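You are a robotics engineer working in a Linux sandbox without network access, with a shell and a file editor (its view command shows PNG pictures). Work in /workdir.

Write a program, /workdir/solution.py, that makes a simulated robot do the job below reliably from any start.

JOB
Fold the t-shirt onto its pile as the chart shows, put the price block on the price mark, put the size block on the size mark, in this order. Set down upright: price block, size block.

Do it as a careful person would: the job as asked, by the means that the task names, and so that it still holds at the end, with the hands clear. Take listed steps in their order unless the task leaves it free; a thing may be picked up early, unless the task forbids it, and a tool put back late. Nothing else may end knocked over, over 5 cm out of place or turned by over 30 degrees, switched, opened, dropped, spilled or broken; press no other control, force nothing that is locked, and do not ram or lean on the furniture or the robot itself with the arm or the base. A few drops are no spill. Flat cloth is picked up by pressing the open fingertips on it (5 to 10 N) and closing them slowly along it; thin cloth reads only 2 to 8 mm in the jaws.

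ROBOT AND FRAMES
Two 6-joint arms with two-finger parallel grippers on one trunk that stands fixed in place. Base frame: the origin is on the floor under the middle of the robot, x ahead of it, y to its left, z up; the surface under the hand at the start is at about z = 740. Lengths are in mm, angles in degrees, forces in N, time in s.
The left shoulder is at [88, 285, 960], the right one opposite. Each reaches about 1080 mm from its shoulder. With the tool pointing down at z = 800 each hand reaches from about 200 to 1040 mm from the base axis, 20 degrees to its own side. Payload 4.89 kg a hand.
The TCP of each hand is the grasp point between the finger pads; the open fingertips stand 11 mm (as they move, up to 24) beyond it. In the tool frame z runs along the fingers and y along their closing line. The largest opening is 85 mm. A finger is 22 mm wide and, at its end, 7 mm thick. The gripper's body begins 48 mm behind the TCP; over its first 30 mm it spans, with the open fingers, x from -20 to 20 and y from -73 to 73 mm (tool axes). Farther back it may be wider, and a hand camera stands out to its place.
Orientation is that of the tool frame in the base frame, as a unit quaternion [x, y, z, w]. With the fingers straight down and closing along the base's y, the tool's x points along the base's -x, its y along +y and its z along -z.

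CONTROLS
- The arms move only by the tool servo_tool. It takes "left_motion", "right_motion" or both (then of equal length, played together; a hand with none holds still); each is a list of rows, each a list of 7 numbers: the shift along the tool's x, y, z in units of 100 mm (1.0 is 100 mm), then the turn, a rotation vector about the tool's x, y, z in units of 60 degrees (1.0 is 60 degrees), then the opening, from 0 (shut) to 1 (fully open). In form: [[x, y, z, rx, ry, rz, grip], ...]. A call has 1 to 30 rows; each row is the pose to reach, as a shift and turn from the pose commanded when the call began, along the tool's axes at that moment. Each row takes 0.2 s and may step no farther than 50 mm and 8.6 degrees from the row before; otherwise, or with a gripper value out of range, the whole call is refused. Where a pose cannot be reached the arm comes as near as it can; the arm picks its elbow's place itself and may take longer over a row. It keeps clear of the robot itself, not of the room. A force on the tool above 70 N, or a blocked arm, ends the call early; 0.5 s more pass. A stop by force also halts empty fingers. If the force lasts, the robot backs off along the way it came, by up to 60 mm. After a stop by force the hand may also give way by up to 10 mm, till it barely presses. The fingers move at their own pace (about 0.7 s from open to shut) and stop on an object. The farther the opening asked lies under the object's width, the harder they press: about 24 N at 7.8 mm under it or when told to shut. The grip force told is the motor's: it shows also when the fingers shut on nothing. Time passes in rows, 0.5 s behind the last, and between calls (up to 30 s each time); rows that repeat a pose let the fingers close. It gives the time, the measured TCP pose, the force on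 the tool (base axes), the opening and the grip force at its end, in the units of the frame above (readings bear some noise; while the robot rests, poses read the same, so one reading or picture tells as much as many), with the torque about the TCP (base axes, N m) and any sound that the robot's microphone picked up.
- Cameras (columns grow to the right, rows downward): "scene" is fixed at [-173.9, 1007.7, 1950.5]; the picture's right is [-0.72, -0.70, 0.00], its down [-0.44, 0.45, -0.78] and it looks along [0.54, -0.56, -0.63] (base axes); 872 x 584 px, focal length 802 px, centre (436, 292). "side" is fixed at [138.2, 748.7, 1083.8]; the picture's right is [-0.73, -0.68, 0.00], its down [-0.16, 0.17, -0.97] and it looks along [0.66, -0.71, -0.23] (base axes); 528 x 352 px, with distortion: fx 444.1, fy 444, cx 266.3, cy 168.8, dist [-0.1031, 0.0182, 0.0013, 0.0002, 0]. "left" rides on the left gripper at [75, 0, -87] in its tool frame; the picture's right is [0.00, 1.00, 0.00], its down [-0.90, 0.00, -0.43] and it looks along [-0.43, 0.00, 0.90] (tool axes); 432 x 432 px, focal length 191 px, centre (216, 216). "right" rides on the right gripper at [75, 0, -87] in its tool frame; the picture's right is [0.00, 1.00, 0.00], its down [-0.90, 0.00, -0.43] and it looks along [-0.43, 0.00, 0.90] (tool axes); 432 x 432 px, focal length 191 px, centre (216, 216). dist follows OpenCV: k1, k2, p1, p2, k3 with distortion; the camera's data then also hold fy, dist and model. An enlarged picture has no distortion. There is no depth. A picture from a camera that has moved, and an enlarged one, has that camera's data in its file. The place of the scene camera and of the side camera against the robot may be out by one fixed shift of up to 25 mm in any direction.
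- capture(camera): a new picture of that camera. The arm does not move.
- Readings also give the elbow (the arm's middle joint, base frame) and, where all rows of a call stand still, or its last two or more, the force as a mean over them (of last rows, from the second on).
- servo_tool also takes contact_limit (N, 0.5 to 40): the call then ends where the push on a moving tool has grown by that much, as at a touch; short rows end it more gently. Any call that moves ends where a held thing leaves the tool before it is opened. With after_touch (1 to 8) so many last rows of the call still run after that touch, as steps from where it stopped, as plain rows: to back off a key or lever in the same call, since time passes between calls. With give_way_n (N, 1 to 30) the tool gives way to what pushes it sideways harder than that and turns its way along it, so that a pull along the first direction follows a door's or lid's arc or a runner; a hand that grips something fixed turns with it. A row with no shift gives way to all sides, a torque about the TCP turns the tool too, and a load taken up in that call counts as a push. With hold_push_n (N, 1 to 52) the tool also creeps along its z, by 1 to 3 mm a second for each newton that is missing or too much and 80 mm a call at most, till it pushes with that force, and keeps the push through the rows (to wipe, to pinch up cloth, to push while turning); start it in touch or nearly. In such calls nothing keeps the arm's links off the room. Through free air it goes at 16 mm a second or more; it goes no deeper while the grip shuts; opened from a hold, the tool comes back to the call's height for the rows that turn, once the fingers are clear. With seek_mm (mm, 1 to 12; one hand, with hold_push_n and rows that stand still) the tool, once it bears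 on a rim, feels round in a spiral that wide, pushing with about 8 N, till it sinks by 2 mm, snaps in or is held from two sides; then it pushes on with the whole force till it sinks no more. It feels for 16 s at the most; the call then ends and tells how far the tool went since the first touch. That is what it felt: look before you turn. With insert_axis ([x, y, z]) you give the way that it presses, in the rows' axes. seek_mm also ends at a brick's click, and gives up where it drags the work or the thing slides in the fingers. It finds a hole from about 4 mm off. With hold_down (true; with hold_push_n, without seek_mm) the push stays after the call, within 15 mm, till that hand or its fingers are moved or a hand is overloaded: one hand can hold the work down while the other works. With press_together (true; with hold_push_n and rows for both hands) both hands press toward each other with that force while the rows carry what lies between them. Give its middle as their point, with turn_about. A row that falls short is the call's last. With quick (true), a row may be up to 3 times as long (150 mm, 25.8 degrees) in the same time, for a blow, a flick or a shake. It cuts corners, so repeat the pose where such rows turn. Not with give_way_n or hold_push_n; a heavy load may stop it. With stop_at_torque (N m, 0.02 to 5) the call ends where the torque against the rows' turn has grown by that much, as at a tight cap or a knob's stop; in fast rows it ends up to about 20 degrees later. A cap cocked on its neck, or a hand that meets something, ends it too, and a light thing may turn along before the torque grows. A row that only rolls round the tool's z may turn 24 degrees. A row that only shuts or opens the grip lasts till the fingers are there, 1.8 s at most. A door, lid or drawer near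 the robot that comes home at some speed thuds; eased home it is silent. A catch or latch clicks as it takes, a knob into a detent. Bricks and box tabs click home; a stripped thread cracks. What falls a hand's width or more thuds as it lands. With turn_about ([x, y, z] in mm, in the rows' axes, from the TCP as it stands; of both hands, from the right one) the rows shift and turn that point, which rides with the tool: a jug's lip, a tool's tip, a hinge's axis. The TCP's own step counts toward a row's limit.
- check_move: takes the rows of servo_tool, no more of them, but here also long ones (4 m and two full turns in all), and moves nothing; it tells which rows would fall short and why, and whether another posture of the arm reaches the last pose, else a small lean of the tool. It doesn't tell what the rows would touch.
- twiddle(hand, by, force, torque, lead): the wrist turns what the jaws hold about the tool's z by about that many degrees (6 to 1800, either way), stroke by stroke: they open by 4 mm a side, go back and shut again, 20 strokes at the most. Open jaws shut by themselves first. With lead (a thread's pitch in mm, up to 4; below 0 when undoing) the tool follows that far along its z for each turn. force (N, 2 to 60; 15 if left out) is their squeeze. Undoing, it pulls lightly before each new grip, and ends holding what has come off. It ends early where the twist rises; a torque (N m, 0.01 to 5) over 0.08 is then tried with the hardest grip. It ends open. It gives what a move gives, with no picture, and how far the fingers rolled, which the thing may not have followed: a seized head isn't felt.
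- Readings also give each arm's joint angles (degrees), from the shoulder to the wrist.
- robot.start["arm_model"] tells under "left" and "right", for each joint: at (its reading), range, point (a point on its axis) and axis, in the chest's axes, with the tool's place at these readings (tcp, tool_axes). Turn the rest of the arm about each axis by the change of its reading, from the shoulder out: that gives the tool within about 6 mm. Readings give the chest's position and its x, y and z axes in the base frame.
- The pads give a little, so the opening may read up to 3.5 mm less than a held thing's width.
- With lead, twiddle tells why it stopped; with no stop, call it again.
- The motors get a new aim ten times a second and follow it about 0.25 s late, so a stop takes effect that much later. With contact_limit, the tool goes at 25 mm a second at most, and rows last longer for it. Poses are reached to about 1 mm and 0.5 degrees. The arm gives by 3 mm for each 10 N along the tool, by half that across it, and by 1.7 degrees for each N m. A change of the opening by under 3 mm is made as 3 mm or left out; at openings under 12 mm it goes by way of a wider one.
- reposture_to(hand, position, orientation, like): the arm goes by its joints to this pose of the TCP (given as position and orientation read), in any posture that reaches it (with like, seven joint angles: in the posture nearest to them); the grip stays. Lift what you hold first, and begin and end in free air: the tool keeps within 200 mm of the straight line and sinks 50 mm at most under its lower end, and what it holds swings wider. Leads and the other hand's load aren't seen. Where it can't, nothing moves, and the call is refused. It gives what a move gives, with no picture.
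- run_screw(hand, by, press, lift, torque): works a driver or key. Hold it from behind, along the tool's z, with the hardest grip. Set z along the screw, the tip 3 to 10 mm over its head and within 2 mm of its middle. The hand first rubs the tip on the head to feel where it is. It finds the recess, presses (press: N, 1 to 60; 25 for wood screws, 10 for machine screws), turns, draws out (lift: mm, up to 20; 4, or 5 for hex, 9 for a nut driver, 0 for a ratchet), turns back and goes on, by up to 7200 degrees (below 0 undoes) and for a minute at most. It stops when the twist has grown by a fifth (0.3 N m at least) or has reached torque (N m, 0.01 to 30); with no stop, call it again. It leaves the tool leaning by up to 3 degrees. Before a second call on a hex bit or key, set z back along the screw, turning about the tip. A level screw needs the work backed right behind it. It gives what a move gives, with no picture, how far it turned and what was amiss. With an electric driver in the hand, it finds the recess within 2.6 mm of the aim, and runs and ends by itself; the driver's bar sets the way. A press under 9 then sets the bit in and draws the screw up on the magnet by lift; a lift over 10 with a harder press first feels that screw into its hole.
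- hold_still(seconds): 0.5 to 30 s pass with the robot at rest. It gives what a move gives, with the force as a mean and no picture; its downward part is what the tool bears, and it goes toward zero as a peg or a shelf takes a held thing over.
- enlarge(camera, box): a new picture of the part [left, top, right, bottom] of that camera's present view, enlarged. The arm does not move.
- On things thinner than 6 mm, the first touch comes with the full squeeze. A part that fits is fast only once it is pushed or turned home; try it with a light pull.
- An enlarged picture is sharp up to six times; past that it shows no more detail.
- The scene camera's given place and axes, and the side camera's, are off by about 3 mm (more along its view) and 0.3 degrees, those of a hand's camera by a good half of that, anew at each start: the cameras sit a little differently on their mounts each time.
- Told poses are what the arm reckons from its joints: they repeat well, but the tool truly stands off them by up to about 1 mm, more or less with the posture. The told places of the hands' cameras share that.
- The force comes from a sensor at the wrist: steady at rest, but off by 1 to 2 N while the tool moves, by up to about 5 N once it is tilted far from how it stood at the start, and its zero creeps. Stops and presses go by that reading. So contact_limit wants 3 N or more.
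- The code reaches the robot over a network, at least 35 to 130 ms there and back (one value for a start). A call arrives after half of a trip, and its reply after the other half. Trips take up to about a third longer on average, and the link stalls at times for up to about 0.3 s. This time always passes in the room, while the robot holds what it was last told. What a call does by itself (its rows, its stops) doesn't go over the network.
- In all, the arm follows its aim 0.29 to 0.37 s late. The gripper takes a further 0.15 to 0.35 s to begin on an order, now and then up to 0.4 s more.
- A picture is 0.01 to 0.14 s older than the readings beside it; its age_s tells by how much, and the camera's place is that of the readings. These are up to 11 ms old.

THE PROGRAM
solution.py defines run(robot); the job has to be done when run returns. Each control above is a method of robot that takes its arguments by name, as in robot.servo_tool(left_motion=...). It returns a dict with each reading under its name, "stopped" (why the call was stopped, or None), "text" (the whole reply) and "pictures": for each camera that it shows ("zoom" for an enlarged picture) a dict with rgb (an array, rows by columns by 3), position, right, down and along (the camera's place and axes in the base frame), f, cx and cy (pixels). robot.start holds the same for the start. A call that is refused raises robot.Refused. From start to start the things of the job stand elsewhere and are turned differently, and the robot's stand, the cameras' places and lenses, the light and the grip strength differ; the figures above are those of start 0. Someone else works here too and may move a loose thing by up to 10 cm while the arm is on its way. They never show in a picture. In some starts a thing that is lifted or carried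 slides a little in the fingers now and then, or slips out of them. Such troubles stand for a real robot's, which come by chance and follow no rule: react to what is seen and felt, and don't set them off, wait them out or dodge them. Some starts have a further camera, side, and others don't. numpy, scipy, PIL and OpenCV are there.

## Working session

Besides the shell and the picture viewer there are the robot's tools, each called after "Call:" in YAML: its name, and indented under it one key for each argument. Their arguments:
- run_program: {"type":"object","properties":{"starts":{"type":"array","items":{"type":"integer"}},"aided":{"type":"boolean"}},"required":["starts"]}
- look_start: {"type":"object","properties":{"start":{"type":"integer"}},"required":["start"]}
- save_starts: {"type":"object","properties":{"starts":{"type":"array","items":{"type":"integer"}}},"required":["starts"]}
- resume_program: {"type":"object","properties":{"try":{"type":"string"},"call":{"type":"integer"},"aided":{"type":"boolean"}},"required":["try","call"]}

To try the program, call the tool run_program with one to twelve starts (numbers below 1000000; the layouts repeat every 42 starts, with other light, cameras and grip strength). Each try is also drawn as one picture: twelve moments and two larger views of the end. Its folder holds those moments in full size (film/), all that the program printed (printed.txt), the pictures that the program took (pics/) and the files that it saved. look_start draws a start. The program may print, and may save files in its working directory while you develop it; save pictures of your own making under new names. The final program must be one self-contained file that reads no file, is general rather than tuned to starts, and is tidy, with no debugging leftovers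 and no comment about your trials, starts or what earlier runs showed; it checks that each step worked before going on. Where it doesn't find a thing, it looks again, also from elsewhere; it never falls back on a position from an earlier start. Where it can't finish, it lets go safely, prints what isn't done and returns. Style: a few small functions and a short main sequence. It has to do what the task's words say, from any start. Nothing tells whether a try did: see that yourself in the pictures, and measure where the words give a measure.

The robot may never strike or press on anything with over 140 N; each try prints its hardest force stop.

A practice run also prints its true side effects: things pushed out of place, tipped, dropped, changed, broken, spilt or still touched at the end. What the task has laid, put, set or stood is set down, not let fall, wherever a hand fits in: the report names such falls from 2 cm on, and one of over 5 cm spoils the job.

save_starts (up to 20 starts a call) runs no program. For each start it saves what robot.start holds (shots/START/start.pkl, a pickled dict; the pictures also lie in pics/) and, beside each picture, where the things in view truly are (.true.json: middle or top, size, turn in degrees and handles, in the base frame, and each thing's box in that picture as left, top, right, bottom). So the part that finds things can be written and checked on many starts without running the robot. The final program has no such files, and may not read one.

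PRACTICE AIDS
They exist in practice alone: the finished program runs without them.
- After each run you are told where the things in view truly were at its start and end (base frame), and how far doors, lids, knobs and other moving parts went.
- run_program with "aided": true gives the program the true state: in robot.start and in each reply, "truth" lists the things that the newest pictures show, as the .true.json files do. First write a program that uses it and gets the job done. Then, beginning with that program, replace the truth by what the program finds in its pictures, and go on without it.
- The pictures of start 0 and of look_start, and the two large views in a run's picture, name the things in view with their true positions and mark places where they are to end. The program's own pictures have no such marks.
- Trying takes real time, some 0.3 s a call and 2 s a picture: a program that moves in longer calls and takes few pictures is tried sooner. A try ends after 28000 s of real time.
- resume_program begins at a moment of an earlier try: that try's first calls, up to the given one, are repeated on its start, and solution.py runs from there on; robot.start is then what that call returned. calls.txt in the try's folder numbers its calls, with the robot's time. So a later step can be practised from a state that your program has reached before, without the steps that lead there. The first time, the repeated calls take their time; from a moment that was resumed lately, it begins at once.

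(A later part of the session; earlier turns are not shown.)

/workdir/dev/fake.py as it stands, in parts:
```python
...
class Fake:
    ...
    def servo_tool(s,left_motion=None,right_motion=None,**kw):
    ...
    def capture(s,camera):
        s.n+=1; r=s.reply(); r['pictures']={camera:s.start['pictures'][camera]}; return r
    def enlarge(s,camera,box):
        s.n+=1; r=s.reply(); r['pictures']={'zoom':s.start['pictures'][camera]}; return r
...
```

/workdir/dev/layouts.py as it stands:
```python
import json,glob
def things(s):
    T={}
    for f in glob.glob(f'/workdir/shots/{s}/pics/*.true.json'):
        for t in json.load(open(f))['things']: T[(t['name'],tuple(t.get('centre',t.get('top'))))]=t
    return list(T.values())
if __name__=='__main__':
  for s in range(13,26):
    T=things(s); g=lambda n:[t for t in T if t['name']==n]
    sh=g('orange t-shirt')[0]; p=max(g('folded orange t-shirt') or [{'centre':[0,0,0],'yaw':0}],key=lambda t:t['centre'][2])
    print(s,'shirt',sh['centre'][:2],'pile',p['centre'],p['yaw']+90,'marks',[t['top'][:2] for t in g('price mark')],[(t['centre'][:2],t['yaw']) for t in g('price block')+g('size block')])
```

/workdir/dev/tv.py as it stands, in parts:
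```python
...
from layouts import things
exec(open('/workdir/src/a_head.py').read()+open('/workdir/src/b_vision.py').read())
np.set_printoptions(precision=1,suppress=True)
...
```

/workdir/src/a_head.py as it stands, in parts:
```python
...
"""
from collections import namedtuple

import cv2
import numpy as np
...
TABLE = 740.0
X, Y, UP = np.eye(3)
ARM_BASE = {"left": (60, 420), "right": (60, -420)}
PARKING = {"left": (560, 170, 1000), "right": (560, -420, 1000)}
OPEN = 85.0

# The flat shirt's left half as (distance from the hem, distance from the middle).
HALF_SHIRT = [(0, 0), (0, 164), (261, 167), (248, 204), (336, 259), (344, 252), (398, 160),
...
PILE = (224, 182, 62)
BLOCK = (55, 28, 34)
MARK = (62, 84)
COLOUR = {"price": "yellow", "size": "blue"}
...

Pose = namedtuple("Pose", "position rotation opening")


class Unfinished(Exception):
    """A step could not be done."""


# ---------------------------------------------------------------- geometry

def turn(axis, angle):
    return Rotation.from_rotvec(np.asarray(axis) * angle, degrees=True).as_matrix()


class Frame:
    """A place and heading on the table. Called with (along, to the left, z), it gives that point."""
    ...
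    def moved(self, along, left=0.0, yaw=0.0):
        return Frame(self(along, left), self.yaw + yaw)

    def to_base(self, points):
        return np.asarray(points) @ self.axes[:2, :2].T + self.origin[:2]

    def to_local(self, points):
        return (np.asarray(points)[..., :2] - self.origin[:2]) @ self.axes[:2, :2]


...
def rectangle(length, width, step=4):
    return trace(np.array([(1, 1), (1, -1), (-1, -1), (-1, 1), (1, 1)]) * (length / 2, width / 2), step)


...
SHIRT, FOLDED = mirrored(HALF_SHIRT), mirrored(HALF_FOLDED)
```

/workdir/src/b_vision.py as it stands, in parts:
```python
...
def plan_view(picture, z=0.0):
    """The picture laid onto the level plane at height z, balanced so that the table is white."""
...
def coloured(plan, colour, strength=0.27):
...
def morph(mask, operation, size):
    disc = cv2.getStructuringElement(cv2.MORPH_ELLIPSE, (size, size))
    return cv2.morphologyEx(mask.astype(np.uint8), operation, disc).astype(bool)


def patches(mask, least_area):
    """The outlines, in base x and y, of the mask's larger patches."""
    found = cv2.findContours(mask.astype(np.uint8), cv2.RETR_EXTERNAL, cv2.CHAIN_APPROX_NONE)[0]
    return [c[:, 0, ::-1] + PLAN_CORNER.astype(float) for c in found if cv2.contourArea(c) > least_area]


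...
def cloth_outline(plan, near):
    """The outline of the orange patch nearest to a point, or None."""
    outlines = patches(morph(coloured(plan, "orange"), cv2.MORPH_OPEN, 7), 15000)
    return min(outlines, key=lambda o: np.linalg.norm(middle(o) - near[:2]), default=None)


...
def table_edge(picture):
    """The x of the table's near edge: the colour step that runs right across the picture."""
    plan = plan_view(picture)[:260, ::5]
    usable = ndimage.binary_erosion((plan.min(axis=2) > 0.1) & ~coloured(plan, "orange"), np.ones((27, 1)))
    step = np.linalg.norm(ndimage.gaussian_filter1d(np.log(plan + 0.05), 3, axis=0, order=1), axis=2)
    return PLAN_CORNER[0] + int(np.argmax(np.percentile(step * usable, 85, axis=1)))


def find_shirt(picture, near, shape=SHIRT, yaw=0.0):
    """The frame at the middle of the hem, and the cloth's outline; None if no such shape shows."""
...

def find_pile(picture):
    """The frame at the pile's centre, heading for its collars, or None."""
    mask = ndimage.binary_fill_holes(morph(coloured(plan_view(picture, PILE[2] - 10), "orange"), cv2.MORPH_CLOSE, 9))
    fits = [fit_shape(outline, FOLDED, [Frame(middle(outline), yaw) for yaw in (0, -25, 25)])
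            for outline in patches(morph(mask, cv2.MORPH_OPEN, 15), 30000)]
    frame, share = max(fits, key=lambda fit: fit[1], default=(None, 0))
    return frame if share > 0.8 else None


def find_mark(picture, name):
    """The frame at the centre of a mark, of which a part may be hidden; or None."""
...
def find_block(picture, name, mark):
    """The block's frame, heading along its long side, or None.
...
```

```bash
cd /workdir/src; sed -i 's/return frame if share > 0.8 else None/return frame if share > 0.65 else None/' b_vision.py
python - <<'E'
s=open('b_vision.py').read()
s=s.replace('''def find_pile(picture):''','''def find_band(picture, guess, z):
    """Cloth with folded sides: the frame at the middle of its near end, its length and its width; or None."""
    outline = cloth_outline(plan_view(picture, z), guess(110))
    if outline is None:
        return None
    frame = guess
    for _ in range(3):
        along, left = frame.to_local(outline).T
        across = left - (left.min() + left.max()) / 2
        flank = (along > along.min() + 25) & (along < along.max() - 45)
        sides = [np.polyfit(along[flank & half], left[flank & half], 1) for half in (across > 0, across < 0)]
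        start = np.median(along[(along < along.min() + 25) & (abs(across) < 70)])
        axis = np.mean(sides, axis=0)
        frame = frame.moved(start, np.polyval(axis, start), np.degrees(np.arctan(axis[0])))
    length = along.max() - start
    return frame, length, np.polyval(sides[0] - sides[1], length / 2)


def find_pile(picture):''')
open('b_vision.py','w').write(s)
E
cat > c_arms.py <<'E'
# ---------------------------------------------------------------- moving the arms

def tool(yaw=0.0, tilt=0.0, roll=0.0):
    """Fingers down, closing across the heading yaw; tilt points them ahead, roll to the left."""
    return turn(UP, yaw) @ turn(X, roll) @ turn(Y, -tilt) @ np.diag([-1.0, 1.0, -1.0])


def finger_length(opening):
    """How far the fingertips stand beyond the TCP."""
    return 11 + 57 * (np.sqrt(1 - (opening / 114 - 0.103) ** 2) - 0.766)


def tips_at(point, rotation, opening=0.0):
    """The pose that brings the lowest edge of the fingertips to a point."""
    lean = np.clip(rotation[2, 0] / 0.14, -1, 1)
    rise = (opening / 2 + 7) * abs(rotation[2, 1]) + 11 * (abs(rotation[2, 0]) - lean * rotation[2, 0])
    return Pose(point + rotation @ (11 * lean, 0, -finger_length(opening)) + rise * UP, rotation, opening)


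def shifted(pose, shift, opening=None):
    return Pose(pose.position + shift, pose.rotation, pose.opening if opening is None else opening)


def between(start, end, share):
    swing = Rotation.from_matrix(end.rotation @ start.rotation.T).as_rotvec(degrees=True)
    return Pose(start.position + share * (end.position - start.position), turn(swing, share) @ start.rotation,
                start.opening + share * (end.opening - start.opening))


def as_row(start, end):
    swing = Rotation.from_matrix(start.rotation.T @ end.rotation).as_rotvec(degrees=True)
    shift = start.rotation.T @ (end.position - start.position)
    return [float(v) for v in (*shift / 100, *swing / 60, np.clip(end.opening / OPEN, 0, 1))]


def row_count(start, end, step):
    row = np.array(as_row(start, end))
    return int(np.ceil(max(1, np.linalg.norm(row[:3]) * 100 / step, np.linalg.norm(row[3:6]) * 60 / 8.3)))


class Arms:
    """Both arms, moved through poses given in the base frame."""

    def __init__(self, robot):
        self.robot, self.reading = robot, robot.start
        self.pose = {hand: self.measured(hand, OPEN) for hand in ARM_BASE}

    def measured(self, hand, opening):
        rotation = Rotation.from_quat(self.reading[hand + "_orientation"]).as_matrix()
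        return Pose(np.array(self.reading[hand + "_position"], float), rotation, opening)

    def grip_width(self, hand):
        return self.reading[hand + "_grip_width"]

    def move(self, ways, step=48, **options):
        """Take each hand through its list of poses, in step with the other."""
        paths = {hand: [self.pose[hand]] for hand in ways}
        for poses in zip(*ways.values()):
            legs = {hand: (paths[hand][-1], pose) for hand, pose in zip(ways, poses)}
            count = max(row_count(*leg, step) for leg in legs.values())
            for hand, leg in legs.items():
                paths[hand] += [between(*leg, (row + 1) / count) for row in range(count)]
        for first in range(1, len(paths[hand]), 30):
            self.play({hand: path[first:first + 30] for hand, path in paths.items()}, options)

    def play(self, paths, options):
        rows = {hand + "_motion": [as_row(self.pose[hand], pose) for pose in path] for hand, path in paths.items()}
        self.reading = self.robot.servo_tool(**rows, **options)
        stopped = self.reading["stopped"]
        for hand, path in paths.items():
            reached = self.measured(hand, path[-1].opening)
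            fell_short = (np.linalg.norm(reached.position - path[-1].position) > 1.5
                          and np.linalg.norm(self.reading[hand + "_contact_force"]) < 4)
            self.pose[hand] = reached if stopped or fell_short or "hold_push_n" in options else path[-1]
        if stopped and "contact_limit" not in options:
            raise Mishap(stopped)

    def shift(self, hands, shift, opening=None, **options):
        self.move({hand: [shifted(self.pose[hand], shift, opening)] for hand in hands}, **options)

    def press(self, hands):
        self.move({hand: [self.pose[hand]] * 5 for hand in hands}, hold_push_n=8)

    def let_go(self):
        """Open the fingers a little where they are, and take the hands up from the table."""
        for hand, pose in list(self.pose.items()):
            loose = shifted(pose, 0, min(OPEN, self.grip_width(hand) + 20))
            if pose.position[2] < TABLE + 150:
                self.move({hand: [loose] * 3 + [shifted(loose, UP * (TABLE + 150 - pose.position[2]))]})

    def look(self, hand, point, height=330):
        """A picture from above a point, with the other hand parked."""
        ways = {other: [Pose(np.array(PARKING[other], float), tool(), OPEN)] for other in ARM_BASE}
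        base = np.array(ARM_BASE[hand])
        offset = np.array(point[:2]) - (10, 0) - base
        place = base + offset * min(1, 790 / np.linalg.norm(offset))
        ways[hand] = [Pose(np.array([*place, TABLE + height]), tool(), OPEN)]
        self.move(ways)
        return self.picture(hand)

    def picture(self, camera):
        return self.robot.capture(camera=camera)["pictures"][camera]

    def find(self, what, finder, hand, point, height=330):
        """What the finder makes of a look at the point, or else of looks from elsewhere."""
        for dx, dy, dz in ((0, 0, 0), (-50, 70, 30), (50, -70, 30), (-60, -130, 60), (0, 150, 60)):
            found = finder(self.look(hand, (point[0] + dx, point[1] + dy), height + dz))
            if found is not None:
                return found
        raise Unfinished(f"{what} is not to be seen")


E
cat > d_cloth.py <<'E'
# ---------------------------------------------------------------- handling cloth

def slide(arms, frames, spots):
    """Press on the cloth with shut fingers and slide it through the frames. spots: hand -> (along, left, tilt)."""
    def pose(hand, frame, z=0.0):
        along, left, tilt = spots[hand]
        point = frame(along, left, z)
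        dx, dy = point[:2] - ARM_BASE[hand]
        return tips_at(point, tool(np.degrees(np.arctan2(dy, dx)), tilt))

    arms.move({hand: [pose(hand, frames[0], z) for z in (110, 4)] for hand in spots})
    arms.press(spots)
    offset = {hand: arms.pose[hand].position - pose(hand, frames[0]).position for hand in spots}
    arms.move({hand: [shifted(pose(hand, frame), offset[hand]) for frame in frames[1:]] for hand in spots}, step=20)
    arms.shift(spots, 70 * UP)


def pinch(arms, grips, opening):
    """Pinch up an edge: the inner pad stays on the cloth while the outer one scrapes in over the edge.

    grips: hand -> (place of the inner pad, yaw, tilt, +1 or -1 for an edge to the tool's left or right).
    """
    outward = {hand: side * turn(UP, yaw) @ Y for hand, (_, yaw, _, side) in grips.items()}
    arms.move({hand: [tips_at(point + outward[hand] * opening / 2 + z * UP, tool(yaw, tilt, -3 * side), opening)
                      for z in (110, 2)] for hand, (point, yaw, tilt, side) in grips.items()})
    arms.press(grips)
    closing = ((0.15, 0.75), (0.4, 0.5), (0.7, 0), (1, 0), (1, 0), (1, 0))
    arms.move({hand: [shifted(arms.pose[hand], -outward[hand] * gone * opening / 2, left * opening)
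                      for gone, left in closing] for hand in grips}, hold_push_n=8)
    arms.shift(grips, 9 * UP)
    if min(arms.grip_width(hand) for hand in grips) < 0.6:
        raise Mishap("the fingers closed beside the cloth")


def release(arms, ends):
    """Open the fingers and comb the pinched edge out flat. ends: hand -> (place, rotation, way to comb)."""
    strokes = ((0, 0), (4, 0), (10, 0), (12, 0), (20, 0), (30, 15), (30, 70))
    arms.move({hand: [tips_at(point + way * ahead + z * UP, rotation, 24) for ahead, z in strokes]
               for hand, (point, rotation, way) in ends.items()})


def fold_side(arms, shirt, side, holds):
    """Fold one side and its sleeve in. holds: hand -> Hold, as for the shirt's left side."""
    grips, arcs, ends = {}, {}, {}
    for hand, hold in holds.items():
        along, left = np.array(hold.edge) - hold.depth * (turn(UP, hold.yaw) @ Y)[:2]
        radius = left - hold.crease
        grips[hand] = shirt(along, side * left), shirt.yaw + side * hold.yaw, hold.tilt, side
        arcs[hand] = []
        for share in np.linspace(0, 1, 17)[1:]:
            yaw = shirt.yaw + side * hold.yaw * (1 - 2 * share)
            point = shirt(along, side * (hold.crease + radius * np.cos(share * np.pi)),
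                          6 + 6 * share + 0.8 * radius * np.sin(share * np.pi))
            arcs[hand].append(tips_at(point, tool(yaw, hold.tilt)))
        ends[hand] = point, tool(yaw, hold.tilt), -side * turn(UP, yaw) @ Y
    pinch(arms, grips, 38)
    arms.move(arcs)
    release(arms, ends)


def crease_line(shirt, outline, side):
    """How far the cloth reaches to one side of the shirt's middle, at the hem and at the sleeve."""
    along, left = shirt.to_local(outline).T
    return np.array([np.max(side * left[abs(along - at) < 30], initial=0) for at in (50, 350)])


def see_shirt(arms, guess, shape):
    return arms.find("the t-shirt", lambda picture: find_shirt(picture, guess(220), shape, guess.yaw),
                     "right", guess(220))


def see_band(arms, guess, length, z):
    return arms.find("the t-shirt", lambda picture: find_band(picture, guess, z), "right", guess(length / 2))


def sweep(start, goal):
    """Frames that take the shirt from start to goal, its right hem corner swinging wide of the pile."""
    corner, frames = np.array([0, -167, 0]), []
    bulge = 40 * abs(goal.yaw - start.yaw) / 75
    for share in np.linspace(0, 1, 9):
        place = start(*corner) * (1 - share) + goal(*corner) * share - bulge * np.sin(np.pi * share) * X
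        frames.append(Frame(place, start.yaw + share * (goal.yaw - start.yaw)).moved(0, -corner[1]))
    return frames


def is_at(frame, goal, distance=15, angle=5):
    return np.linalg.norm(frame.origin - goal.origin) < distance and abs(frame.yaw - goal.yaw) < angle


def fold_left_side(arms, edge, clear_y):
    """Draw the shirt within reach and fold its left side in; gives its frame and the crease."""
    goal = Frame((min(edge + 3, 607), min(-400, clear_y - 315)))
    shirt, outline = see_shirt(arms, Frame((edge + 30, -300)), SHIRT)
    for _ in range(TRIES):
        crease = crease_line(shirt, outline, 1)
        if max(crease) < HALF_WIDTH + 25:
            return shirt, outline
        with recovering(arms):
            if not is_at(shirt, goal):
                slide(arms, [shirt, goal], {"left": (50, 30, 35), "right": (310, -150, 20)})
            else:
                on_table = max(14, edge + 14 - shirt(0, 167)[0])
                fold_side(arms, shirt, 1, {"left": Hold((on_table, 167), 0, 26, 45, HALF_WIDTH + 11),
                                           "right": Hold((341, 261), -13, 32, 22, HALF_WIDTH + 18)})
        shirt, outline = see_shirt(arms, goal, SHIRT[SHIRT[:, 1] < 60])
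    raise Unfinished("the left side would not fold")


def fold_right_side(arms, shirt, outline, edge, clear_y):
    """Turn the shirt so that its right side lies nearest, and fold that in; gives its frame."""
    goal = Frame((edge + 185, min(-130, clear_y - 70)), -75)
    for _ in range(TRIES):
        if is_at(shirt, goal):
            break
        with recovering(arms):
            slide(arms, sweep(shirt, goal), {"left": (30, 68, 35), "right": (330, -150, 20)})
        shirt, outline = see_shirt(arms, goal, SHIRT[SHIRT[:, 1] < 60])
    crease = np.clip(2 * HALF_WIDTH - crease_line(shirt, outline, 1), HALF_WIDTH - 8, HALF_WIDTH + 8)
    fold_side(arms, shirt, -1, {"left": Hold((22, 167), 0, 26, 25, crease[0] + 7),
                                "right": Hold((349, 248), -35, 28, 0, crease[1] + 16)})
    return shirt


def collar_end(picture, band):
    """How far along the band its collar lies, or None."""
    outlines = patches(morph(coloured(plan_view(picture, 4), "orange"), cv2.MORPH_OPEN, 7), 3000)
    along, left = band.to_local(np.vstack(outlines or [np.zeros((1, 2))])).T
    return max(along[(abs(left) < 70) & (along > 0)], default=None)


def fold_hem(arms, shirt, edge, clear_y):
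    """Bring the hem up to the collar, which the lifted hem first draws within the left hand's reach."""
    goal = Frame((edge + 105, min(-70, clear_y - 60)), -90)
    band, length, _ = see_band(arms, shirt, 440, 6)
    for _ in range(TRIES):
        if is_at(band, goal):
            break
        with recovering(arms):
            slide(arms, [band, goal], {"left": (40, -55, 30), "right": (400, -50, 5)})
        band, length, _ = see_band(arms, goal, 440, 6)
    spots, depth, short = {"left": (-70, 35), "right": (66, 5)}, 26, 22

    def carry(way, rolls):
        arms.move({hand: [tips_at(band(along, left, z), tool(band.yaw + 90, tilt, roll))
                          for (along, z), roll in zip(way, rolls)] for hand, (left, tilt) in spots.items()})

    pinch(arms, {hand: (band(depth, left), band.yaw + 90, tilt, 1) for hand, (left, tilt) in spots.items()}, 38)
    radius = (length - short) / 2 - depth
    end = min(length - short - depth, band.origin[1] + 320)
    top = min(depth + 100, end - 264)
    carry([(depth + (top - depth) * t, 6 + 224 * np.sin(t * np.pi / 2)) for t in np.linspace(0, 1, 9)[1:]], [0] * 8)
    carry([(top + (end - radius - top) * t, 230 - 60 * t * t) for t in np.linspace(0, 1, 6)[1:]], [0] * 5)
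    apex, collar = end - radius, collar_end(arms.picture("right"), band)
    if collar is not None and abs(collar - short - depth - end) < 70:
        end = collar - short - depth
    shares = np.linspace(0, 1, 11)[1:]
    carry([(apex + (end - apex) * np.sin(t * np.pi / 2), 20 + 150 * np.cos(t * np.pi / 2) * (1 - 0.3 * t))
           for t in shares], -15 * shares)
    release(arms, {hand: (band(end, left, 20), tool(band.yaw + 90, tilt, -15), band.axes @ X)
                   for hand, (left, tilt) in spots.items()})
    return band.moved(end - radius)


def turn_onto_pile(arms, guess, pile):
    """Lift the folded shirt by its fold, and lay it down face up, collar end first, on the pile."""
    pile = arms.find("the pile", find_pile, "left", pile(40))
    parcel, length, _ = see_band(arms, guess, PILE[0], 14)
    arms.move({"right": [Pose(np.array(PARKING["right"], float) - 100 * Y, tool(), OPEN)]})
    pinch(arms, {"left": (parcel(32), parcel.yaw + 90, 0, 1)}, 48)
    hang, fold = length - 22, pile.moved(-PILE[0] / 2)

    def over_pile(along, z, roll, opening=0.0):
        rotation = tool(pile.yaw - 90, 0, roll)
        return Pose(fold(along, 0, PILE[2] + z) - rotation[:, 2] * finger_length(opening), rotation, opening)

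    shares = np.linspace(0, 1, 9)[1:]
    lift = [tips_at(parcel(32 + 60 * t * t, 0, 6 + (hang + 30) * t), tool(parcel.yaw + 90, 0, -20 * t)) for t in shares]
    arms.move({"left": lift + [shifted(lift[-1], (PILE[2] + 15) * UP + 60 * Y)]})
    arms.move({"left": [over_pile(235, hang + 40, 25)] * 3}, step=25)
    lay = [over_pile(17 + 218 * (1 - t) - 14 * np.sin(np.pi * t), 14 + (hang - 14) * (1 - t) + 14 * np.sin(np.pi * t),
                     25 + 40 * t) for t in np.linspace(0, 1, 15)]
    arms.move({"left": lay})
    away = ((17, 20), (17, 20), (17, 20), (5, 22), (-15, 28), (-45, 45), (-65, 110))
    arms.move({"left": [over_pile(along, z, 65, 24) for along, z in away]})
    return pile


E
cat > e_blocks.py <<'E'
# ---------------------------------------------------------------- handling blocks

def hand_points(pose):
    """Points on the outside of the fingers, the gripper's body and its camera."""
    half, tip = pose.opening / 2, finger_length(pose.opening)
    levels = [(11, half + 7, tip), (11, half + 14, tip - 20), (16, half + 26, -25), (20, half + 32, -48)]
    points = [(x * dx, y * dy, z) for dx, dy, z in levels for x in (-1, 0, 1) for y in (-1, 1)]
    points += [(x, y, -48) for x in (-20, 20) for y in (-25, 0, 25)]
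    points += [(x, y, -65) for x in (55, 100) for y in (-22, 22)]
    return pose.position + np.array(points) @ pose.rotation.T


def block_points(block, z=0.0):
    return np.array([block(*point, z) for point in rectangle(*BLOCK[:2], step=13)])


def clearance(points, obstacles):
    """The least distance from the points to the obstacles, which are given as (frame, size)."""
    gaps = [np.column_stack([abs(frame.to_local(points)) - np.divide(size[:2], 2), points[:, 2] - TABLE - size[2]])
            for frame, size in obstacles]
    return min((np.linalg.norm(gap.clip(0), axis=1) + gap.max(axis=1).clip(None, 0)).min() for gap in gaps)


def grasp(block, across, z=0.0, gap=8):
    """The pose round a block, with the tool turned against it by a multiple of 90 degrees."""
    width = BLOCK[0] if across % 180 else BLOCK[1]
    position = block(0, 0, z + 13 + finger_length(width))
    return Pose(position, tool(block.yaw + across), np.clip(width + 2 * gap, 0, OPEN))


def plan_grasp(block, mark, obstacles):
    """The tool's turn against the block, and the place on the mark, that leave the most room."""
    def cost(option):
        across, place = option
        yaws = abs((block.yaw + across + 180) % 360 - 180), abs(place.yaw + across)
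        room = (clearance(hand_points(grasp(block, across, gap=11)), obstacles) - 10,
                clearance(hand_points(grasp(place, across, gap=5)), obstacles) - 6,
                clearance(block_points(place), obstacles) - 2)
        crosswise = place.yaw % 180 == 0
        return (-4 * np.minimum(room, 0).sum() + np.linalg.norm(place.origin - mark.origin) + 8 * crosswise
                + sum(yaws) / 60 + 100 * (abs(yaws[0]) > 150))

    return min(((across, Frame(mark(-back, aside), yaw - across)) for across in (0, 90, 180, 270)
                for yaw in (0, 90, -90) for back in range(0, 28, 3) for aside in (-12, -6, 0, 6, 12)), key=cost)


def plan_route(block, place, across, obstacles):
    """Poses that carry the block to just over its place, no higher than the obstacles ask."""
    start = (block.yaw + across + 180) % 360 - 180 - across
    corner = Frame((place.origin[0], block.origin[1]), place.yaw)
    for z in (15, BLOCK[2] + 20, PILE[2] + 60):
        for stops in ([place], [corner, place]):
            frames = [Frame(block.origin, start)] + stops
            passed = [Frame(a.origin + t * (b.origin - a.origin), a.yaw + t * (b.yaw - a.yaw))
                      for a, b in zip(frames, frames[1:]) for t in np.linspace(0, 1, 12)]
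            room = [clearance(np.vstack([block_points(frame, z), hand_points(grasp(frame, across, z, 0))]), obstacles)
                    for frame in passed]
            if min(room) > min(12, room[0] - 1, room[-1] - 1) or z > PILE[2]:
                return [grasp(frame, across, z, -OPEN) for frame in frames]


def see_block(arms, name, mark, near):
    """The block as seen from close above, and the picture that shows it."""
    def finder(picture):
        block = find_block(picture, name, mark)
        return None if block is None else (block, picture)

    block, picture = arms.find(f"the {name} block", finder, "left", near, 300)
    return arms.find(f"the {name} block", finder, "left", block.origin + 50 * X, 200)


def set_block(arms, name, marks, pile):
    """Carry a block to its mark and set it down there."""
    mark, near, place = marks[name], marks["price"](140, 100), None
    for _ in range(TRIES):
        block, picture = see_block(arms, name, mark, near)
        if place is not None and np.linalg.norm(block.origin - place.origin) < 8:
            return
        others = [find_block(picture, other, marks[other]) for other in marks if other != name]
        obstacles = [(pile, (*PILE[:2], PILE[2] + 40))] + [(other, BLOCK) for other in others if other]
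        across, place = plan_grasp(block, mark, obstacles)
        with recovering(arms):
            arms.move({"left": [grasp(block, across, z, 11) for z in (120, 0)]})
            arms.shift(["left"], 0, opening=0)
            if arms.grip_width("left") < 20:
                raise Mishap("the fingers closed beside the block")
            arms.move({"left": plan_route(block, place, across, obstacles) + [grasp(place, across, 8, -OPEN)]}, step=30)
            arms.shift(["left"], -14 * UP, step=2, contact_limit=4)
            arms.shift(["left"], 0, opening=arms.grip_width("left") + 11)
            arms.shift(["left"], 120 * UP)
        near = place.origin
    raise Unfinished(f"the {name} block would not stay on its mark")


E
cat > f_main.py <<'E'
# ---------------------------------------------------------------- the job

def survey(arms):
    """The table's near edge, the marks and the pile."""
    def finder(picture):
        marks, pile = {name: find_mark(picture, name) for name in COLOUR}, find_pile(picture)
        return (table_edge(picture), marks, pile) if pile and all(marks.values()) else None

    return arms.find("the pile with its marks", finder, "left", (770, 150), 350)


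def fold_shirt(arms, edge, pile):
    clear_y = pile.to_base(FOLDED)[:, 1].min() - 5
    shirt, outline = fold_left_side(arms, edge, clear_y)
    shirt = fold_right_side(arms, shirt, outline, edge, clear_y)
    parcel = fold_hem(arms, shirt, edge, clear_y)
    return turn_onto_pile(arms, parcel, pile)


def run(robot):
    arms = Arms(robot)
    to_do = ["t-shirt", "price block", "size block"]
    try:
        edge, marks, pile = survey(arms)
        pile = fold_shirt(arms, edge, pile)
        to_do.remove("t-shirt")
        for name in ("price", "size"):
            set_block(arms, name, marks, pile)
            to_do.remove(f"{name} block")
    except (Unfinished, robot.Refused) as trouble:
        print(f"Not done: {', '.join(to_do)} ({trouble})")
        arms.let_go()
E
python - <<'E'
s=open('a_head.py').read()
s=s.replace('''from collections import namedtuple
''','''from collections import namedtuple
from contextlib import contextmanager
''')
s=s.replace('''OPEN = 85.0
''','''OPEN = 85.0
TRIES = 5
''')
s=s.replace('''BLOCK = (55''','''HALF_WIDTH = 91
BLOCK = (55''')
s=s.replace('''Pose = namedtuple("Pose", "position rotation opening")
''','''Pose = namedtuple("Pose", "position rotation opening")
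# Where a side is pinched: the point of the edge, the edge's direction, how far in the inner pad
# stands, the tool's tilt, and the distance from the shirt's middle of the line that it swings round.
Hold = namedtuple("Hold", "edge yaw depth tilt crease")
''')
s=s.replace('''    """A step could not be done."""
''','''    """A step could not be done."""


class Mishap(Unfinished):
    """A move went wrong; the step may be tried again."""
''')
open('a_head.py','w').write(s)
s=open('c_arms.py').read()
s=s.rstrip()+'''


@contextmanager
def recovering(arms):
    """After a mishap, let go and carry on; the caller looks at what came of it."""
    try:
        yield
    except Mishap:
        arms.let_go()


'''
open('c_arms.py','w').write(s)
E
cat > ../dev/hooks.py <<'E'


# ================= development hooks
import time as _time, sys as _sys
np.set_printoptions(precision=1,suppress=True,linewidth=200)
_log=open('log.txt','w'); _N=[0]; _A=[None]; _T0=_time.time()
def log(*a): print(*a,file=_log,flush=True)
def _who():
    f=_sys._getframe(2); n=[]
    while f and len(n)<3:
        if f.f_code.co_name[0] not in '_<' and f.f_code.co_name not in('move','play','shift','call'): n.append(f.f_code.co_name)
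        f=f.f_back
    return '<'.join(n[:2])
def _fmt(v):
    if isinstance(v,Frame): return f'F({v.origin[0]:.0f},{v.origin[1]:.0f},{v.yaw:.1f})'
    if isinstance(v,(tuple,list)): return '('+' '.join(_fmt(x) for x in v)+')'
    if isinstance(v,np.ndarray): return str(v) if v.size<8 else '..'
    if isinstance(v,dict): return '{}'
    if isinstance(v,float): return f'{v:.1f}'
    return str(v)
class _Robot:
    def __init__(s,r): s.r=r; s.start=r.start; s.Refused=r.Refused; s.truth=None
    def __getattr__(s,k):
        def call(**kw):
            r=getattr(s.r,k)(**kw); _N[0]+=1
            if r.get('truth'):
                s.truth=r['truth']
                for t in s.truth:
                    if t['name']=='orange t-shirt' and k=='capture': log('   truth',t['top_z'],np.array(t['own_corners']).astype(int).tolist(),t['neck'])
            if k!='servo_tool': log(f'[{_N[0]}] {k} {kw.get("camera","")}')
            return r
        return call
_play=Arms.play
def _play2(s,paths,options):
    try: _play(s,paths,options)
    finally:
        r=s.reading
        log(f"[{_N[0]}] {_who()} t={r['clock']:.0f}",*[f"| {h[0]} {np.array(r[h+'_position']).round().astype(int)} e{np.array(r[h+'_position'])-p[-1].position} F{np.array(r[h+'_contact_force'])} w{r[h+'_grip_width']}" for h,p in paths.items()],r['stopped'] or '')
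Arms.play=_play2
def _logged(n):
    f=globals()[n]
    def g(*a,**k):
        r=f(*a,**k); log('  >',n,_fmt(r)); return r
    globals()[n]=g
for _n in 'find_shirt find_band find_pile find_mark find_block table_edge crease_line collar_end plan_grasp'.split(): _logged(_n)
def _zoom(arms,hand,k=125,row=168): arms.robot.enlarge(camera=hand,box=[216-k,row-k,216+k,row+k])
def _after(n,fn):
    f=globals()[n]
    def g(arms,*a,**k):
        r=f(arms,*a,**k); fn(arms,r); return r
    globals()[n]=g
def _peek(arms,h,P,yaw,dist=320,tilt=42):
    R=tool(yaw,tilt); ax=turn(R[:,1],8)@R@np.array([-.43,0,.9])
    arms.move({h:[Pose(np.array(P)-dist*ax-R@np.array([75,0,-87.]),R,OPEN)]}); _zoom(arms,h,85,185)
def _pileview(arms,pile):
    p=arms.look('left',pile(60),360); _zoom(arms,'left',85,145)
    find_band(p,pile.moved(-112),72); log('  pile fold end',_fmt(pile.moved(-112)))
    _peek(arms,'left',pile(0,0,70),pile.yaw-70); _peek(arms,'left',pile(0,0,70),0)
_after('see_shirt',lambda arms,r:_zoom(arms,'right',140,155))
_after('see_band',lambda arms,r:_zoom(arms,'right',125 if r[1]>300 else 80))
_after('turn_onto_pile',_pileview)
_run=run
def run(robot):
    try: _run(_Robot(robot))
    finally: log('wall',round(_time.time()-_T0))
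E
cat > ../dev/mk.sh <<'E'
#!/bin/bash
# mk.sh [extra files in dev]  -> solution.py
cd /workdir; cat src/[a-f]_*.py > solution.py
for f in "$@"; do cat dev/$f >> solution.py; done
E
../dev/mk.sh; wc ../solution.py
```

```text
  673  4121 32154 ../solution.py
```

```bash
cd /workdir/dev; cat > fake2.py <<'E'
import sys,glob; sys.path.insert(0,'/workdir/dev')
from fake import Fake
from layouts import things
import fake
src=''.join(open(f).read() for f in sorted(glob.glob('/workdir/src/[a-f]_*.py')))
EXTRA={13:((848,90,792),-112)}
def trial(n,blocks_only=False):
    g={}; exec(src,g); np=g['np']; Frame=g['Frame']; T=things(n); get=lambda k:[t for t in T if t['name']==k]
    sh=get('orange t-shirt')[0]; c=np.array(sh['own_corners']); hem=(c[0]+c[1])/2; u=np.array(sh['neck'])-hem
    P=get('folded orange t-shirt')
    p=max(P,key=lambda t:t['centre'][2]) if P else dict(centre=EXTRA.get(n,((830,100,0),0))[0],yaw=EXTRA.get(n,(0,-90))[1])
    st=dict(shirt=Frame(hem,np.degrees(np.arctan2(u[1],u[0]))),crease={1:260.,-1:260.},length=446)
    mk=(get('price mark') or [None])[0]; mk=np.array(mk['top']) if mk else np.array(get('size mark')[0]['top'])+[0,95,0]
    marks={'price':Frame(mk),'size':Frame(mk-[0,95,0])}
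    B={k:Frame(get(k+' block')[0]['centre'],get(k+' block')[0]['yaw']) if get(k+' block') else Frame(mk+[150,170,0]) for k in marks}
    g['table_edge']=lambda p:mk[0]-62; g['find_pile']=lambda pic:Frame(p['centre'],p['yaw']+90); g['find_mark']=lambda pic,k:marks[k]
    g['find_shirt']=lambda *a:(st['shirt'],None); g['crease_line']=lambda s,o,side:np.array([st['crease'][side]]*2)
    g['find_band']=lambda *a:(st['shirt'],st['length'],183); g['collar_end']=lambda *a:None; g['find_block']=lambda pic,k,m,*a:B[k]
    def wrap(name,fn):
        f=g[name]
        def w(*a,**k):
            r=f(*a,**k); fn(a,r); return r
        g[name]=w
    wrap('slide',lambda a,r:st.update(shirt=a[1][-1])); wrap('fold_side',lambda a,r:st['crease'].update({a[2]:91.}))
    wrap('fold_hem',lambda a,r:st.update(shirt=r,length=226))
    f=Fake(n); out=[]
    def placed(a,r):
        k=min(B,key=lambda k:np.linalg.norm(B[k].origin-a[0].origin)); B[k]=a[1]; out.append(f'{k} across {a[2]} off {(a[1].origin-marks[k].origin)[:2].round()} yaw {a[1].yaw} z {r[0].position[2]-775:.0f} legs {len(r)-1}')
    wrap('plan_route',placed)
    g['Arms'].grip_width=lambda s,h:40.
    servo=f.servo_tool
    def sv(**k):
        m=len(f.notes); r=servo(**k); fr=sys._getframe(1); names=[]
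        while fr: names.append(fr.f_code.co_name); fr=fr.f_back
        if len(f.notes)>m: f.notes[-1]='<'.join([x for x in names if x not in('play','move','shift','w')][:2])+' '+f.notes[-1].split(' q ')[0]
        return r
    f.servo_tool=sv
    if blocks_only: g['fold_shirt']=lambda a,e,p:p
    g['run'](f)
    print('start',n,'time',round(f.t),'calls',f.n,'pile',p['centre'][:2],p['yaw']+90,'edge',mk[0]-60,'|',' | '.join(out)); 
    for x in f.notes: print('    ',x)
for a in sys.argv[1:]:
    if a!='-b': trial(int(a),'-b' in sys.argv)
E
time python fake2.py 3 19 25
```

```text
start 3 time 143 calls 88 pile [827.0, 129.0] 4.0 edge 587.0 | price across 90 off [0. 0.] yaw -90.0 z 52 legs 2 | size across 270 off [0. 0.] yaw -270.0 z 52 legs 1
     pinch<fold_side call 11: short {} clear (23, 'w3', 'upper', 8)
     look<find call 48: short {} clear (13, 'w3', 'w2', 1)
start 19 time 144 calls 88 pile [805.0, 109.0] 0.0 edge 637.0 | price across 90 off [-27.   0.] yaw -90.0 z 13 legs 2 | size across 270 off [-27.   0.] yaw -270.0 z 52 legs 2
     pinch<fold_side call 11: short {} clear (19, 'w3', 'elbow', 9)
     look<find call 48: short {} clear (11, 'w3', 'w2', 1)
start 25 time 138 calls 88 pile [796.0, 1.0] 3.0 edge 587.0 | price across 90 off [0. 0.] yaw -90.0 z 13 legs 2 | size across 270 off [0. 0.] yaw -270.0 z 52 legs 2
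     look<find call 48: short {} clear (7, 'w3', 'w2', 1)
real	0m11.637s
user	0m9.673s
sys	0m0.240s
```

```bash
cd /workdir/src; python - <<'E'
s=open('c_arms.py').read()
i=s.index('    def look('); j=s.index('    def picture(')
s=s[:i]+'''    def park(self, hand):
        parked = Pose(np.array(PARKING[hand], float), tool(), OPEN)
        if np.linalg.norm(self.pose[hand].position - parked.position) > 10:
            self.move({hand: [parked]})

    def look(self, hand, point, height=330):
        """A picture from above a point, with the other hand out of the way."""
        self.park("right" if hand == "left" else "left")
        offset = np.array(point[:2]) - (10, 0) - ARM_BASE[hand]
        place = ARM_BASE[hand] + offset * min(1, 790 / np.linalg.norm(offset))
        self.move({hand: [Pose(np.array([*place, TABLE + height]), tool(), OPEN)]})
        return self.picture(hand)

'''+s[j:]
open('c_arms.py','w').write(s)
s=open('a_head.py').read()
s=s.replace('"right": (560, -420, 1000)','"right": (600, -520, 1000)')
open('a_head.py','w').write(s)
s=open('d_cloth.py').read()
s=s.replace('''    arms.move({"right": [Pose(np.array(PARKING["right"], float) - 100 * Y, tool(), OPEN)]})
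''','''    arms.park("right")
''')
open('d_cloth.py','w').write(s)
s=open('e_blocks.py').read()
s=s.replace('''    position = block(0, 0, z + 13 + finger_length(width))
    return Pose(position, tool(block.yaw + across), np.clip(width + 2 * gap, 0, OPEN))''','''    rotation = tool(block.yaw + across, 10)
    position = block(0, 0, z + 14) - rotation[:, 2] * finger_length(width)
    return Pose(position, rotation, np.clip(width + 2 * gap, 0, OPEN))''')
s=s.replace("clearance(block_points(place), obstacles) - 2)","clearance(block_points(place), obstacles) - 1)")
s=s.replace("clearance(hand_points(grasp(place, across, gap=5)), obstacles) - 6,","clearance(hand_points(grasp(place, across, gap=5)), obstacles) - 4,")
open('e_blocks.py','w').write(s)
E
cd ../dev; (python fake2.py $(seq 0 12) > /tmp/f1 2>&1 & python fake2.py $(seq 13 25) > /tmp/f2 2>&1; wait); cat /tmp/f1 /tmp/f2 | sed 's/time.*pile/pile/; s/short {} //; s/across //g'
```

```text
start 0 pile [790.0, 176.0] 11.0 edge 587.0 | price 270 off [0. 0.] yaw -270.0 z 14 legs 2 | size 270 off [0. 0.] yaw -270.0 z 121 legs 1
     pinch<fold_side call 14: clear (23, 'w3', 'upper', 8)
start 1 pile [847.0, 211.0] 4.0 edge 587.0 | price 270 off [0. 0.] yaw -270.0 z 14 legs 1 | size 90 off [0. 0.] yaw -90.0 z 53 legs 1
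     pinch<fold_side call 14: clear (23, 'w3', 'upper', 8)
start 2 pile [878.0, 70.0] 1.0 edge 587.0 | price 90 off [0. 0.] yaw -90.0 z 14 legs 1 | size 270 off [0. 0.] yaw -270.0 z 53 legs 1
     pinch<fold_side call 14: clear (23, 'w3', 'upper', 8)
     turn_onto_pile<fold_shirt call 67: short {'left': 203} clear (310, 'fing', 'grip', 0)
     turn_onto_pile<fold_shirt call 68: short {'left': 159} clear (372, 'elbow', 'upper', 14)
start 3 pile [827.0, 129.0] 4.0 edge 587.0 | price 90 off [0. 0.] yaw -90.0 z 53 legs 2 | size 270 off [0. 0.] yaw -270.0 z 53 legs 1
     pinch<fold_side call 14: clear (23, 'w3', 'upper', 8)
start 4 pile [880.0, 131.0] 4.0 edge 637.0 | price 270 off [0. 0.] yaw -270.0 z 14 legs 1 | size 90 off [0. 0.] yaw -90.0 z 53 legs 2
     pinch<fold_side call 14: clear (19, 'w3', 'elbow', 9)
     turn_onto_pile<fold_shirt call 67: short {'left': 146} clear (330, 'grip', 'grip', 0)
start 5 pile [806.0, 144.0] -19.0 edge 587.0 | price 180 off [-3.  0.] yaw -270.0 z 56 legs 2 | size 180 off [-3.  0.] yaw -180.0 z 56 legs 1
     pinch<fold_side call 14: clear (23, 'w3', 'upper', 8)
start 6 pile [860.0, 139.0] 10.0 edge 587.0 | price 90 off [0. 0.] yaw -90.0 z 14 legs 1 | size 270 off [0. 0.] yaw -270.0 z 53 legs 2
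     pinch<fold_side call 14: clear (23, 'w3', 'upper', 8)
start 7 pile [854.0, 158.0] -9.0 edge 587.0 | price 0 off [0. 0.] yaw 90.0 z 56 legs 2 | size 0 off [0. 0.] yaw 90.0 z 56 legs 1
     pinch<fold_side call 14: clear (23, 'w3', 'upper', 8)
start 8 pile [801.0, 129.0] 26.0 edge 587.0 | price 0 off [-3.  0.] yaw -90.0 z 17 legs 1 | size 90 off [0. 0.] yaw -90.0 z 121 legs 1
     pinch<fold_side call 14: clear (23, 'w3', 'upper', 8)
start 9 pile [892.0, 118.0] 7.0 edge 587.0 | price 90 off [0. 0.] yaw -90.0 z 14 legs 1 | size 90 off [0. 0.] yaw -90.0 z 53 legs 2
     pinch<fold_side call 14: clear (23, 'w3', 'upper', 8)
     turn_onto_pile<fold_shirt call 67: short {'left': 182} clear (311, 'grip', 'grip', 0)
     turn_onto_pile<fold_shirt call 68: short {'left': 117} clear (383, 'elbow', 'upper', 14)
start 10 pile [761.0, 161.0] -3.0 edge 587.0 | price 270 off [-15.   0.] yaw -270.0 z 14 legs 1 | size 270 off [-18.   0.] yaw -270.0 z 53 legs 2
     pinch<fold_side call 14: clear (23, 'w3', 'upper', 8)
start 11 pile [807.0, 197.0] 7.0 edge 637.0 | price 270 off [0. 6.] yaw -360.0 z 53 legs 1 | size 90 off [-24.   0.] yaw -90.0 z 121 legs 1
     pinch<fold_side call 14: clear (19, 'w3', 'elbow', 9)
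start 12 pile [795.0, 112.0] 6.0 edge 587.0 | price 90 off [0. 0.] yaw -90.0 z 14 legs 2 | size 90 off [0. 0.] yaw -90.0 z 53 legs 2
     pinch<fold_side call 14: clear (23, 'w3', 'upper', 8)
start 13 pile (848, 90) -22 edge 587.0 | price 180 off [0. 0.] yaw -90.0 z 56 legs 2 | size 90 off [0. 0.] yaw -90.0 z 53 legs 1
     pinch<fold_side call 14: clear (23, 'w3', 'upper', 8)
     set_block<run call 76: short {'left': 305} clear (394, 'elbow', 'elbow', 29)
     set_block<run call 77: short {'left': 255} clear (392, 'elbow', 'upper', 0)
     set_block<run call 78: short {'left': 255} clear (390, 'elbow', 'upper', 7)
     set_block<run call 79: short {'left': 255} clear (390, 'elbow', 'upper', 0)
     set_block<run call 80: short {'left': 255} clear (394, 'elbow', 'elbow', 0)
     look<find call 81: short {'left': 583} clear (401, 'elbow', 'elbow', 0)
     look<find call 83: short {'left': 586} clear (415, 'elbow', 'elbow', 2)
     look<find call 85: short {'left': 618} clear (423, 'elbow', 'elbow', 0)
     look<find call 87: short {'left': 624} clear (457, 'elbow', 'elbow', 0)
start 14 pile [773.0, 166.0] -6.0 edge 587.0 | price 270 off [0. 0.] yaw -270.0 z 14 legs 2 | size 270 off [-9.  0.] yaw -270.0 z 53 legs 2
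     pinch<fold_side call 14: clear (23, 'w3', 'upper', 8)
start 15 pile [837.0, 165.0] 15.0 edge 637.0 | price 270 off [-6.  0.] yaw -270.0 z 14 legs 1 | size 270 off [0. 0.] yaw -270.0 z 121 legs 1
     pinch<fold_side call 14: clear (19, 'w3', 'elbow', 9)
start 16 pile (830, 100) 0 edge 637.0 | price 90 off [0. 0.] yaw -90.0 z 53 legs 2 | size 270 off [0. 0.] yaw -270.0 z 53 legs 2
     pinch<fold_side call 14: clear (19, 'w3', 'elbow', 9)
     turn_onto_pile<fold_shirt call 67: short {'left': 67} clear (329, 'grip', 'grip', 0)
start 17 pile [766.0, 144.0] 22.0 edge 587.0 | price 270 off [-27.   6.] yaw -270.0 z 14 legs 2 | size 270 off [-18.  -6.] yaw -270.0 z 121 legs 1
     pinch<fold_side call 14: clear (23, 'w3', 'upper', 8)
start 18 pile [768.0, 84.0] 1.0 edge 587.0 | price 90 off [-9.  0.] yaw -90.0 z 53 legs 2 | size 90 off [-6.  0.] yaw -90.0 z 121 legs 1
     pinch<fold_side call 14: clear (23, 'w3', 'upper', 8)
start 19 pile [805.0, 109.0] 0.0 edge 637.0 | price 90 off [-21.   0.] yaw -90.0 z 14 legs 2 | size 270 off [-21.   0.] yaw -270.0 z 53 legs 2
     pinch<fold_side call 14: clear (19, 'w3', 'elbow', 9)
start 20 pile [811.0, 144.0] 2.0 edge 587.0 | price 0 off [-6.  0.] yaw 90.0 z 56 legs 2 | size 90 off [0. 0.] yaw -90.0 z 53 legs 2
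     pinch<fold_side call 14: clear (23, 'w3', 'upper', 8)
start 21 pile [763.0, 127.0] -14.0 edge 587.0 | price 90 off [-12.   0.] yaw -90.0 z 53 legs 2 | size 270 off [-27.   6.] yaw -270.0 z 53 legs 2
     pinch<fold_side call 14: clear (23, 'w3', 'upper', 8)
start 22 pile [802.0, 150.0] 12.0 edge 587.0 | price 90 off [0. 0.] yaw -90.0 z 14 legs 2 | size 90 off [0. 0.] yaw -90.0 z 53 legs 2
     pinch<fold_side call 14: clear (23, 'w3', 'upper', 8)
start 23 pile [833.0, 136.0] 15.0 edge 587.0 | price 270 off [0. 0.] yaw -270.0 z 14 legs 1 | size 90 off [0. 0.] yaw -90.0 z 53 legs 2
     pinch<fold_side call 14: clear (23, 'w3', 'upper', 8)
start 24 pile [852.0, 165.0] 5.0 edge 587.0 | price 90 off [0. 0.] yaw -90.0 z 14 legs 1 | size 0 off [0. 0.] yaw 90.0 z 56 legs 2
     pinch<fold_side call 14: clear (23, 'w3', 'upper', 8)
start 25 pile [796.0, 1.0] 3.0 edge 587.0 | price 90 off [0. 0.] yaw -90.0 z 14 legs 1 | size 270 off [0. 0.] yaw -270.0 z 53 legs 2
```

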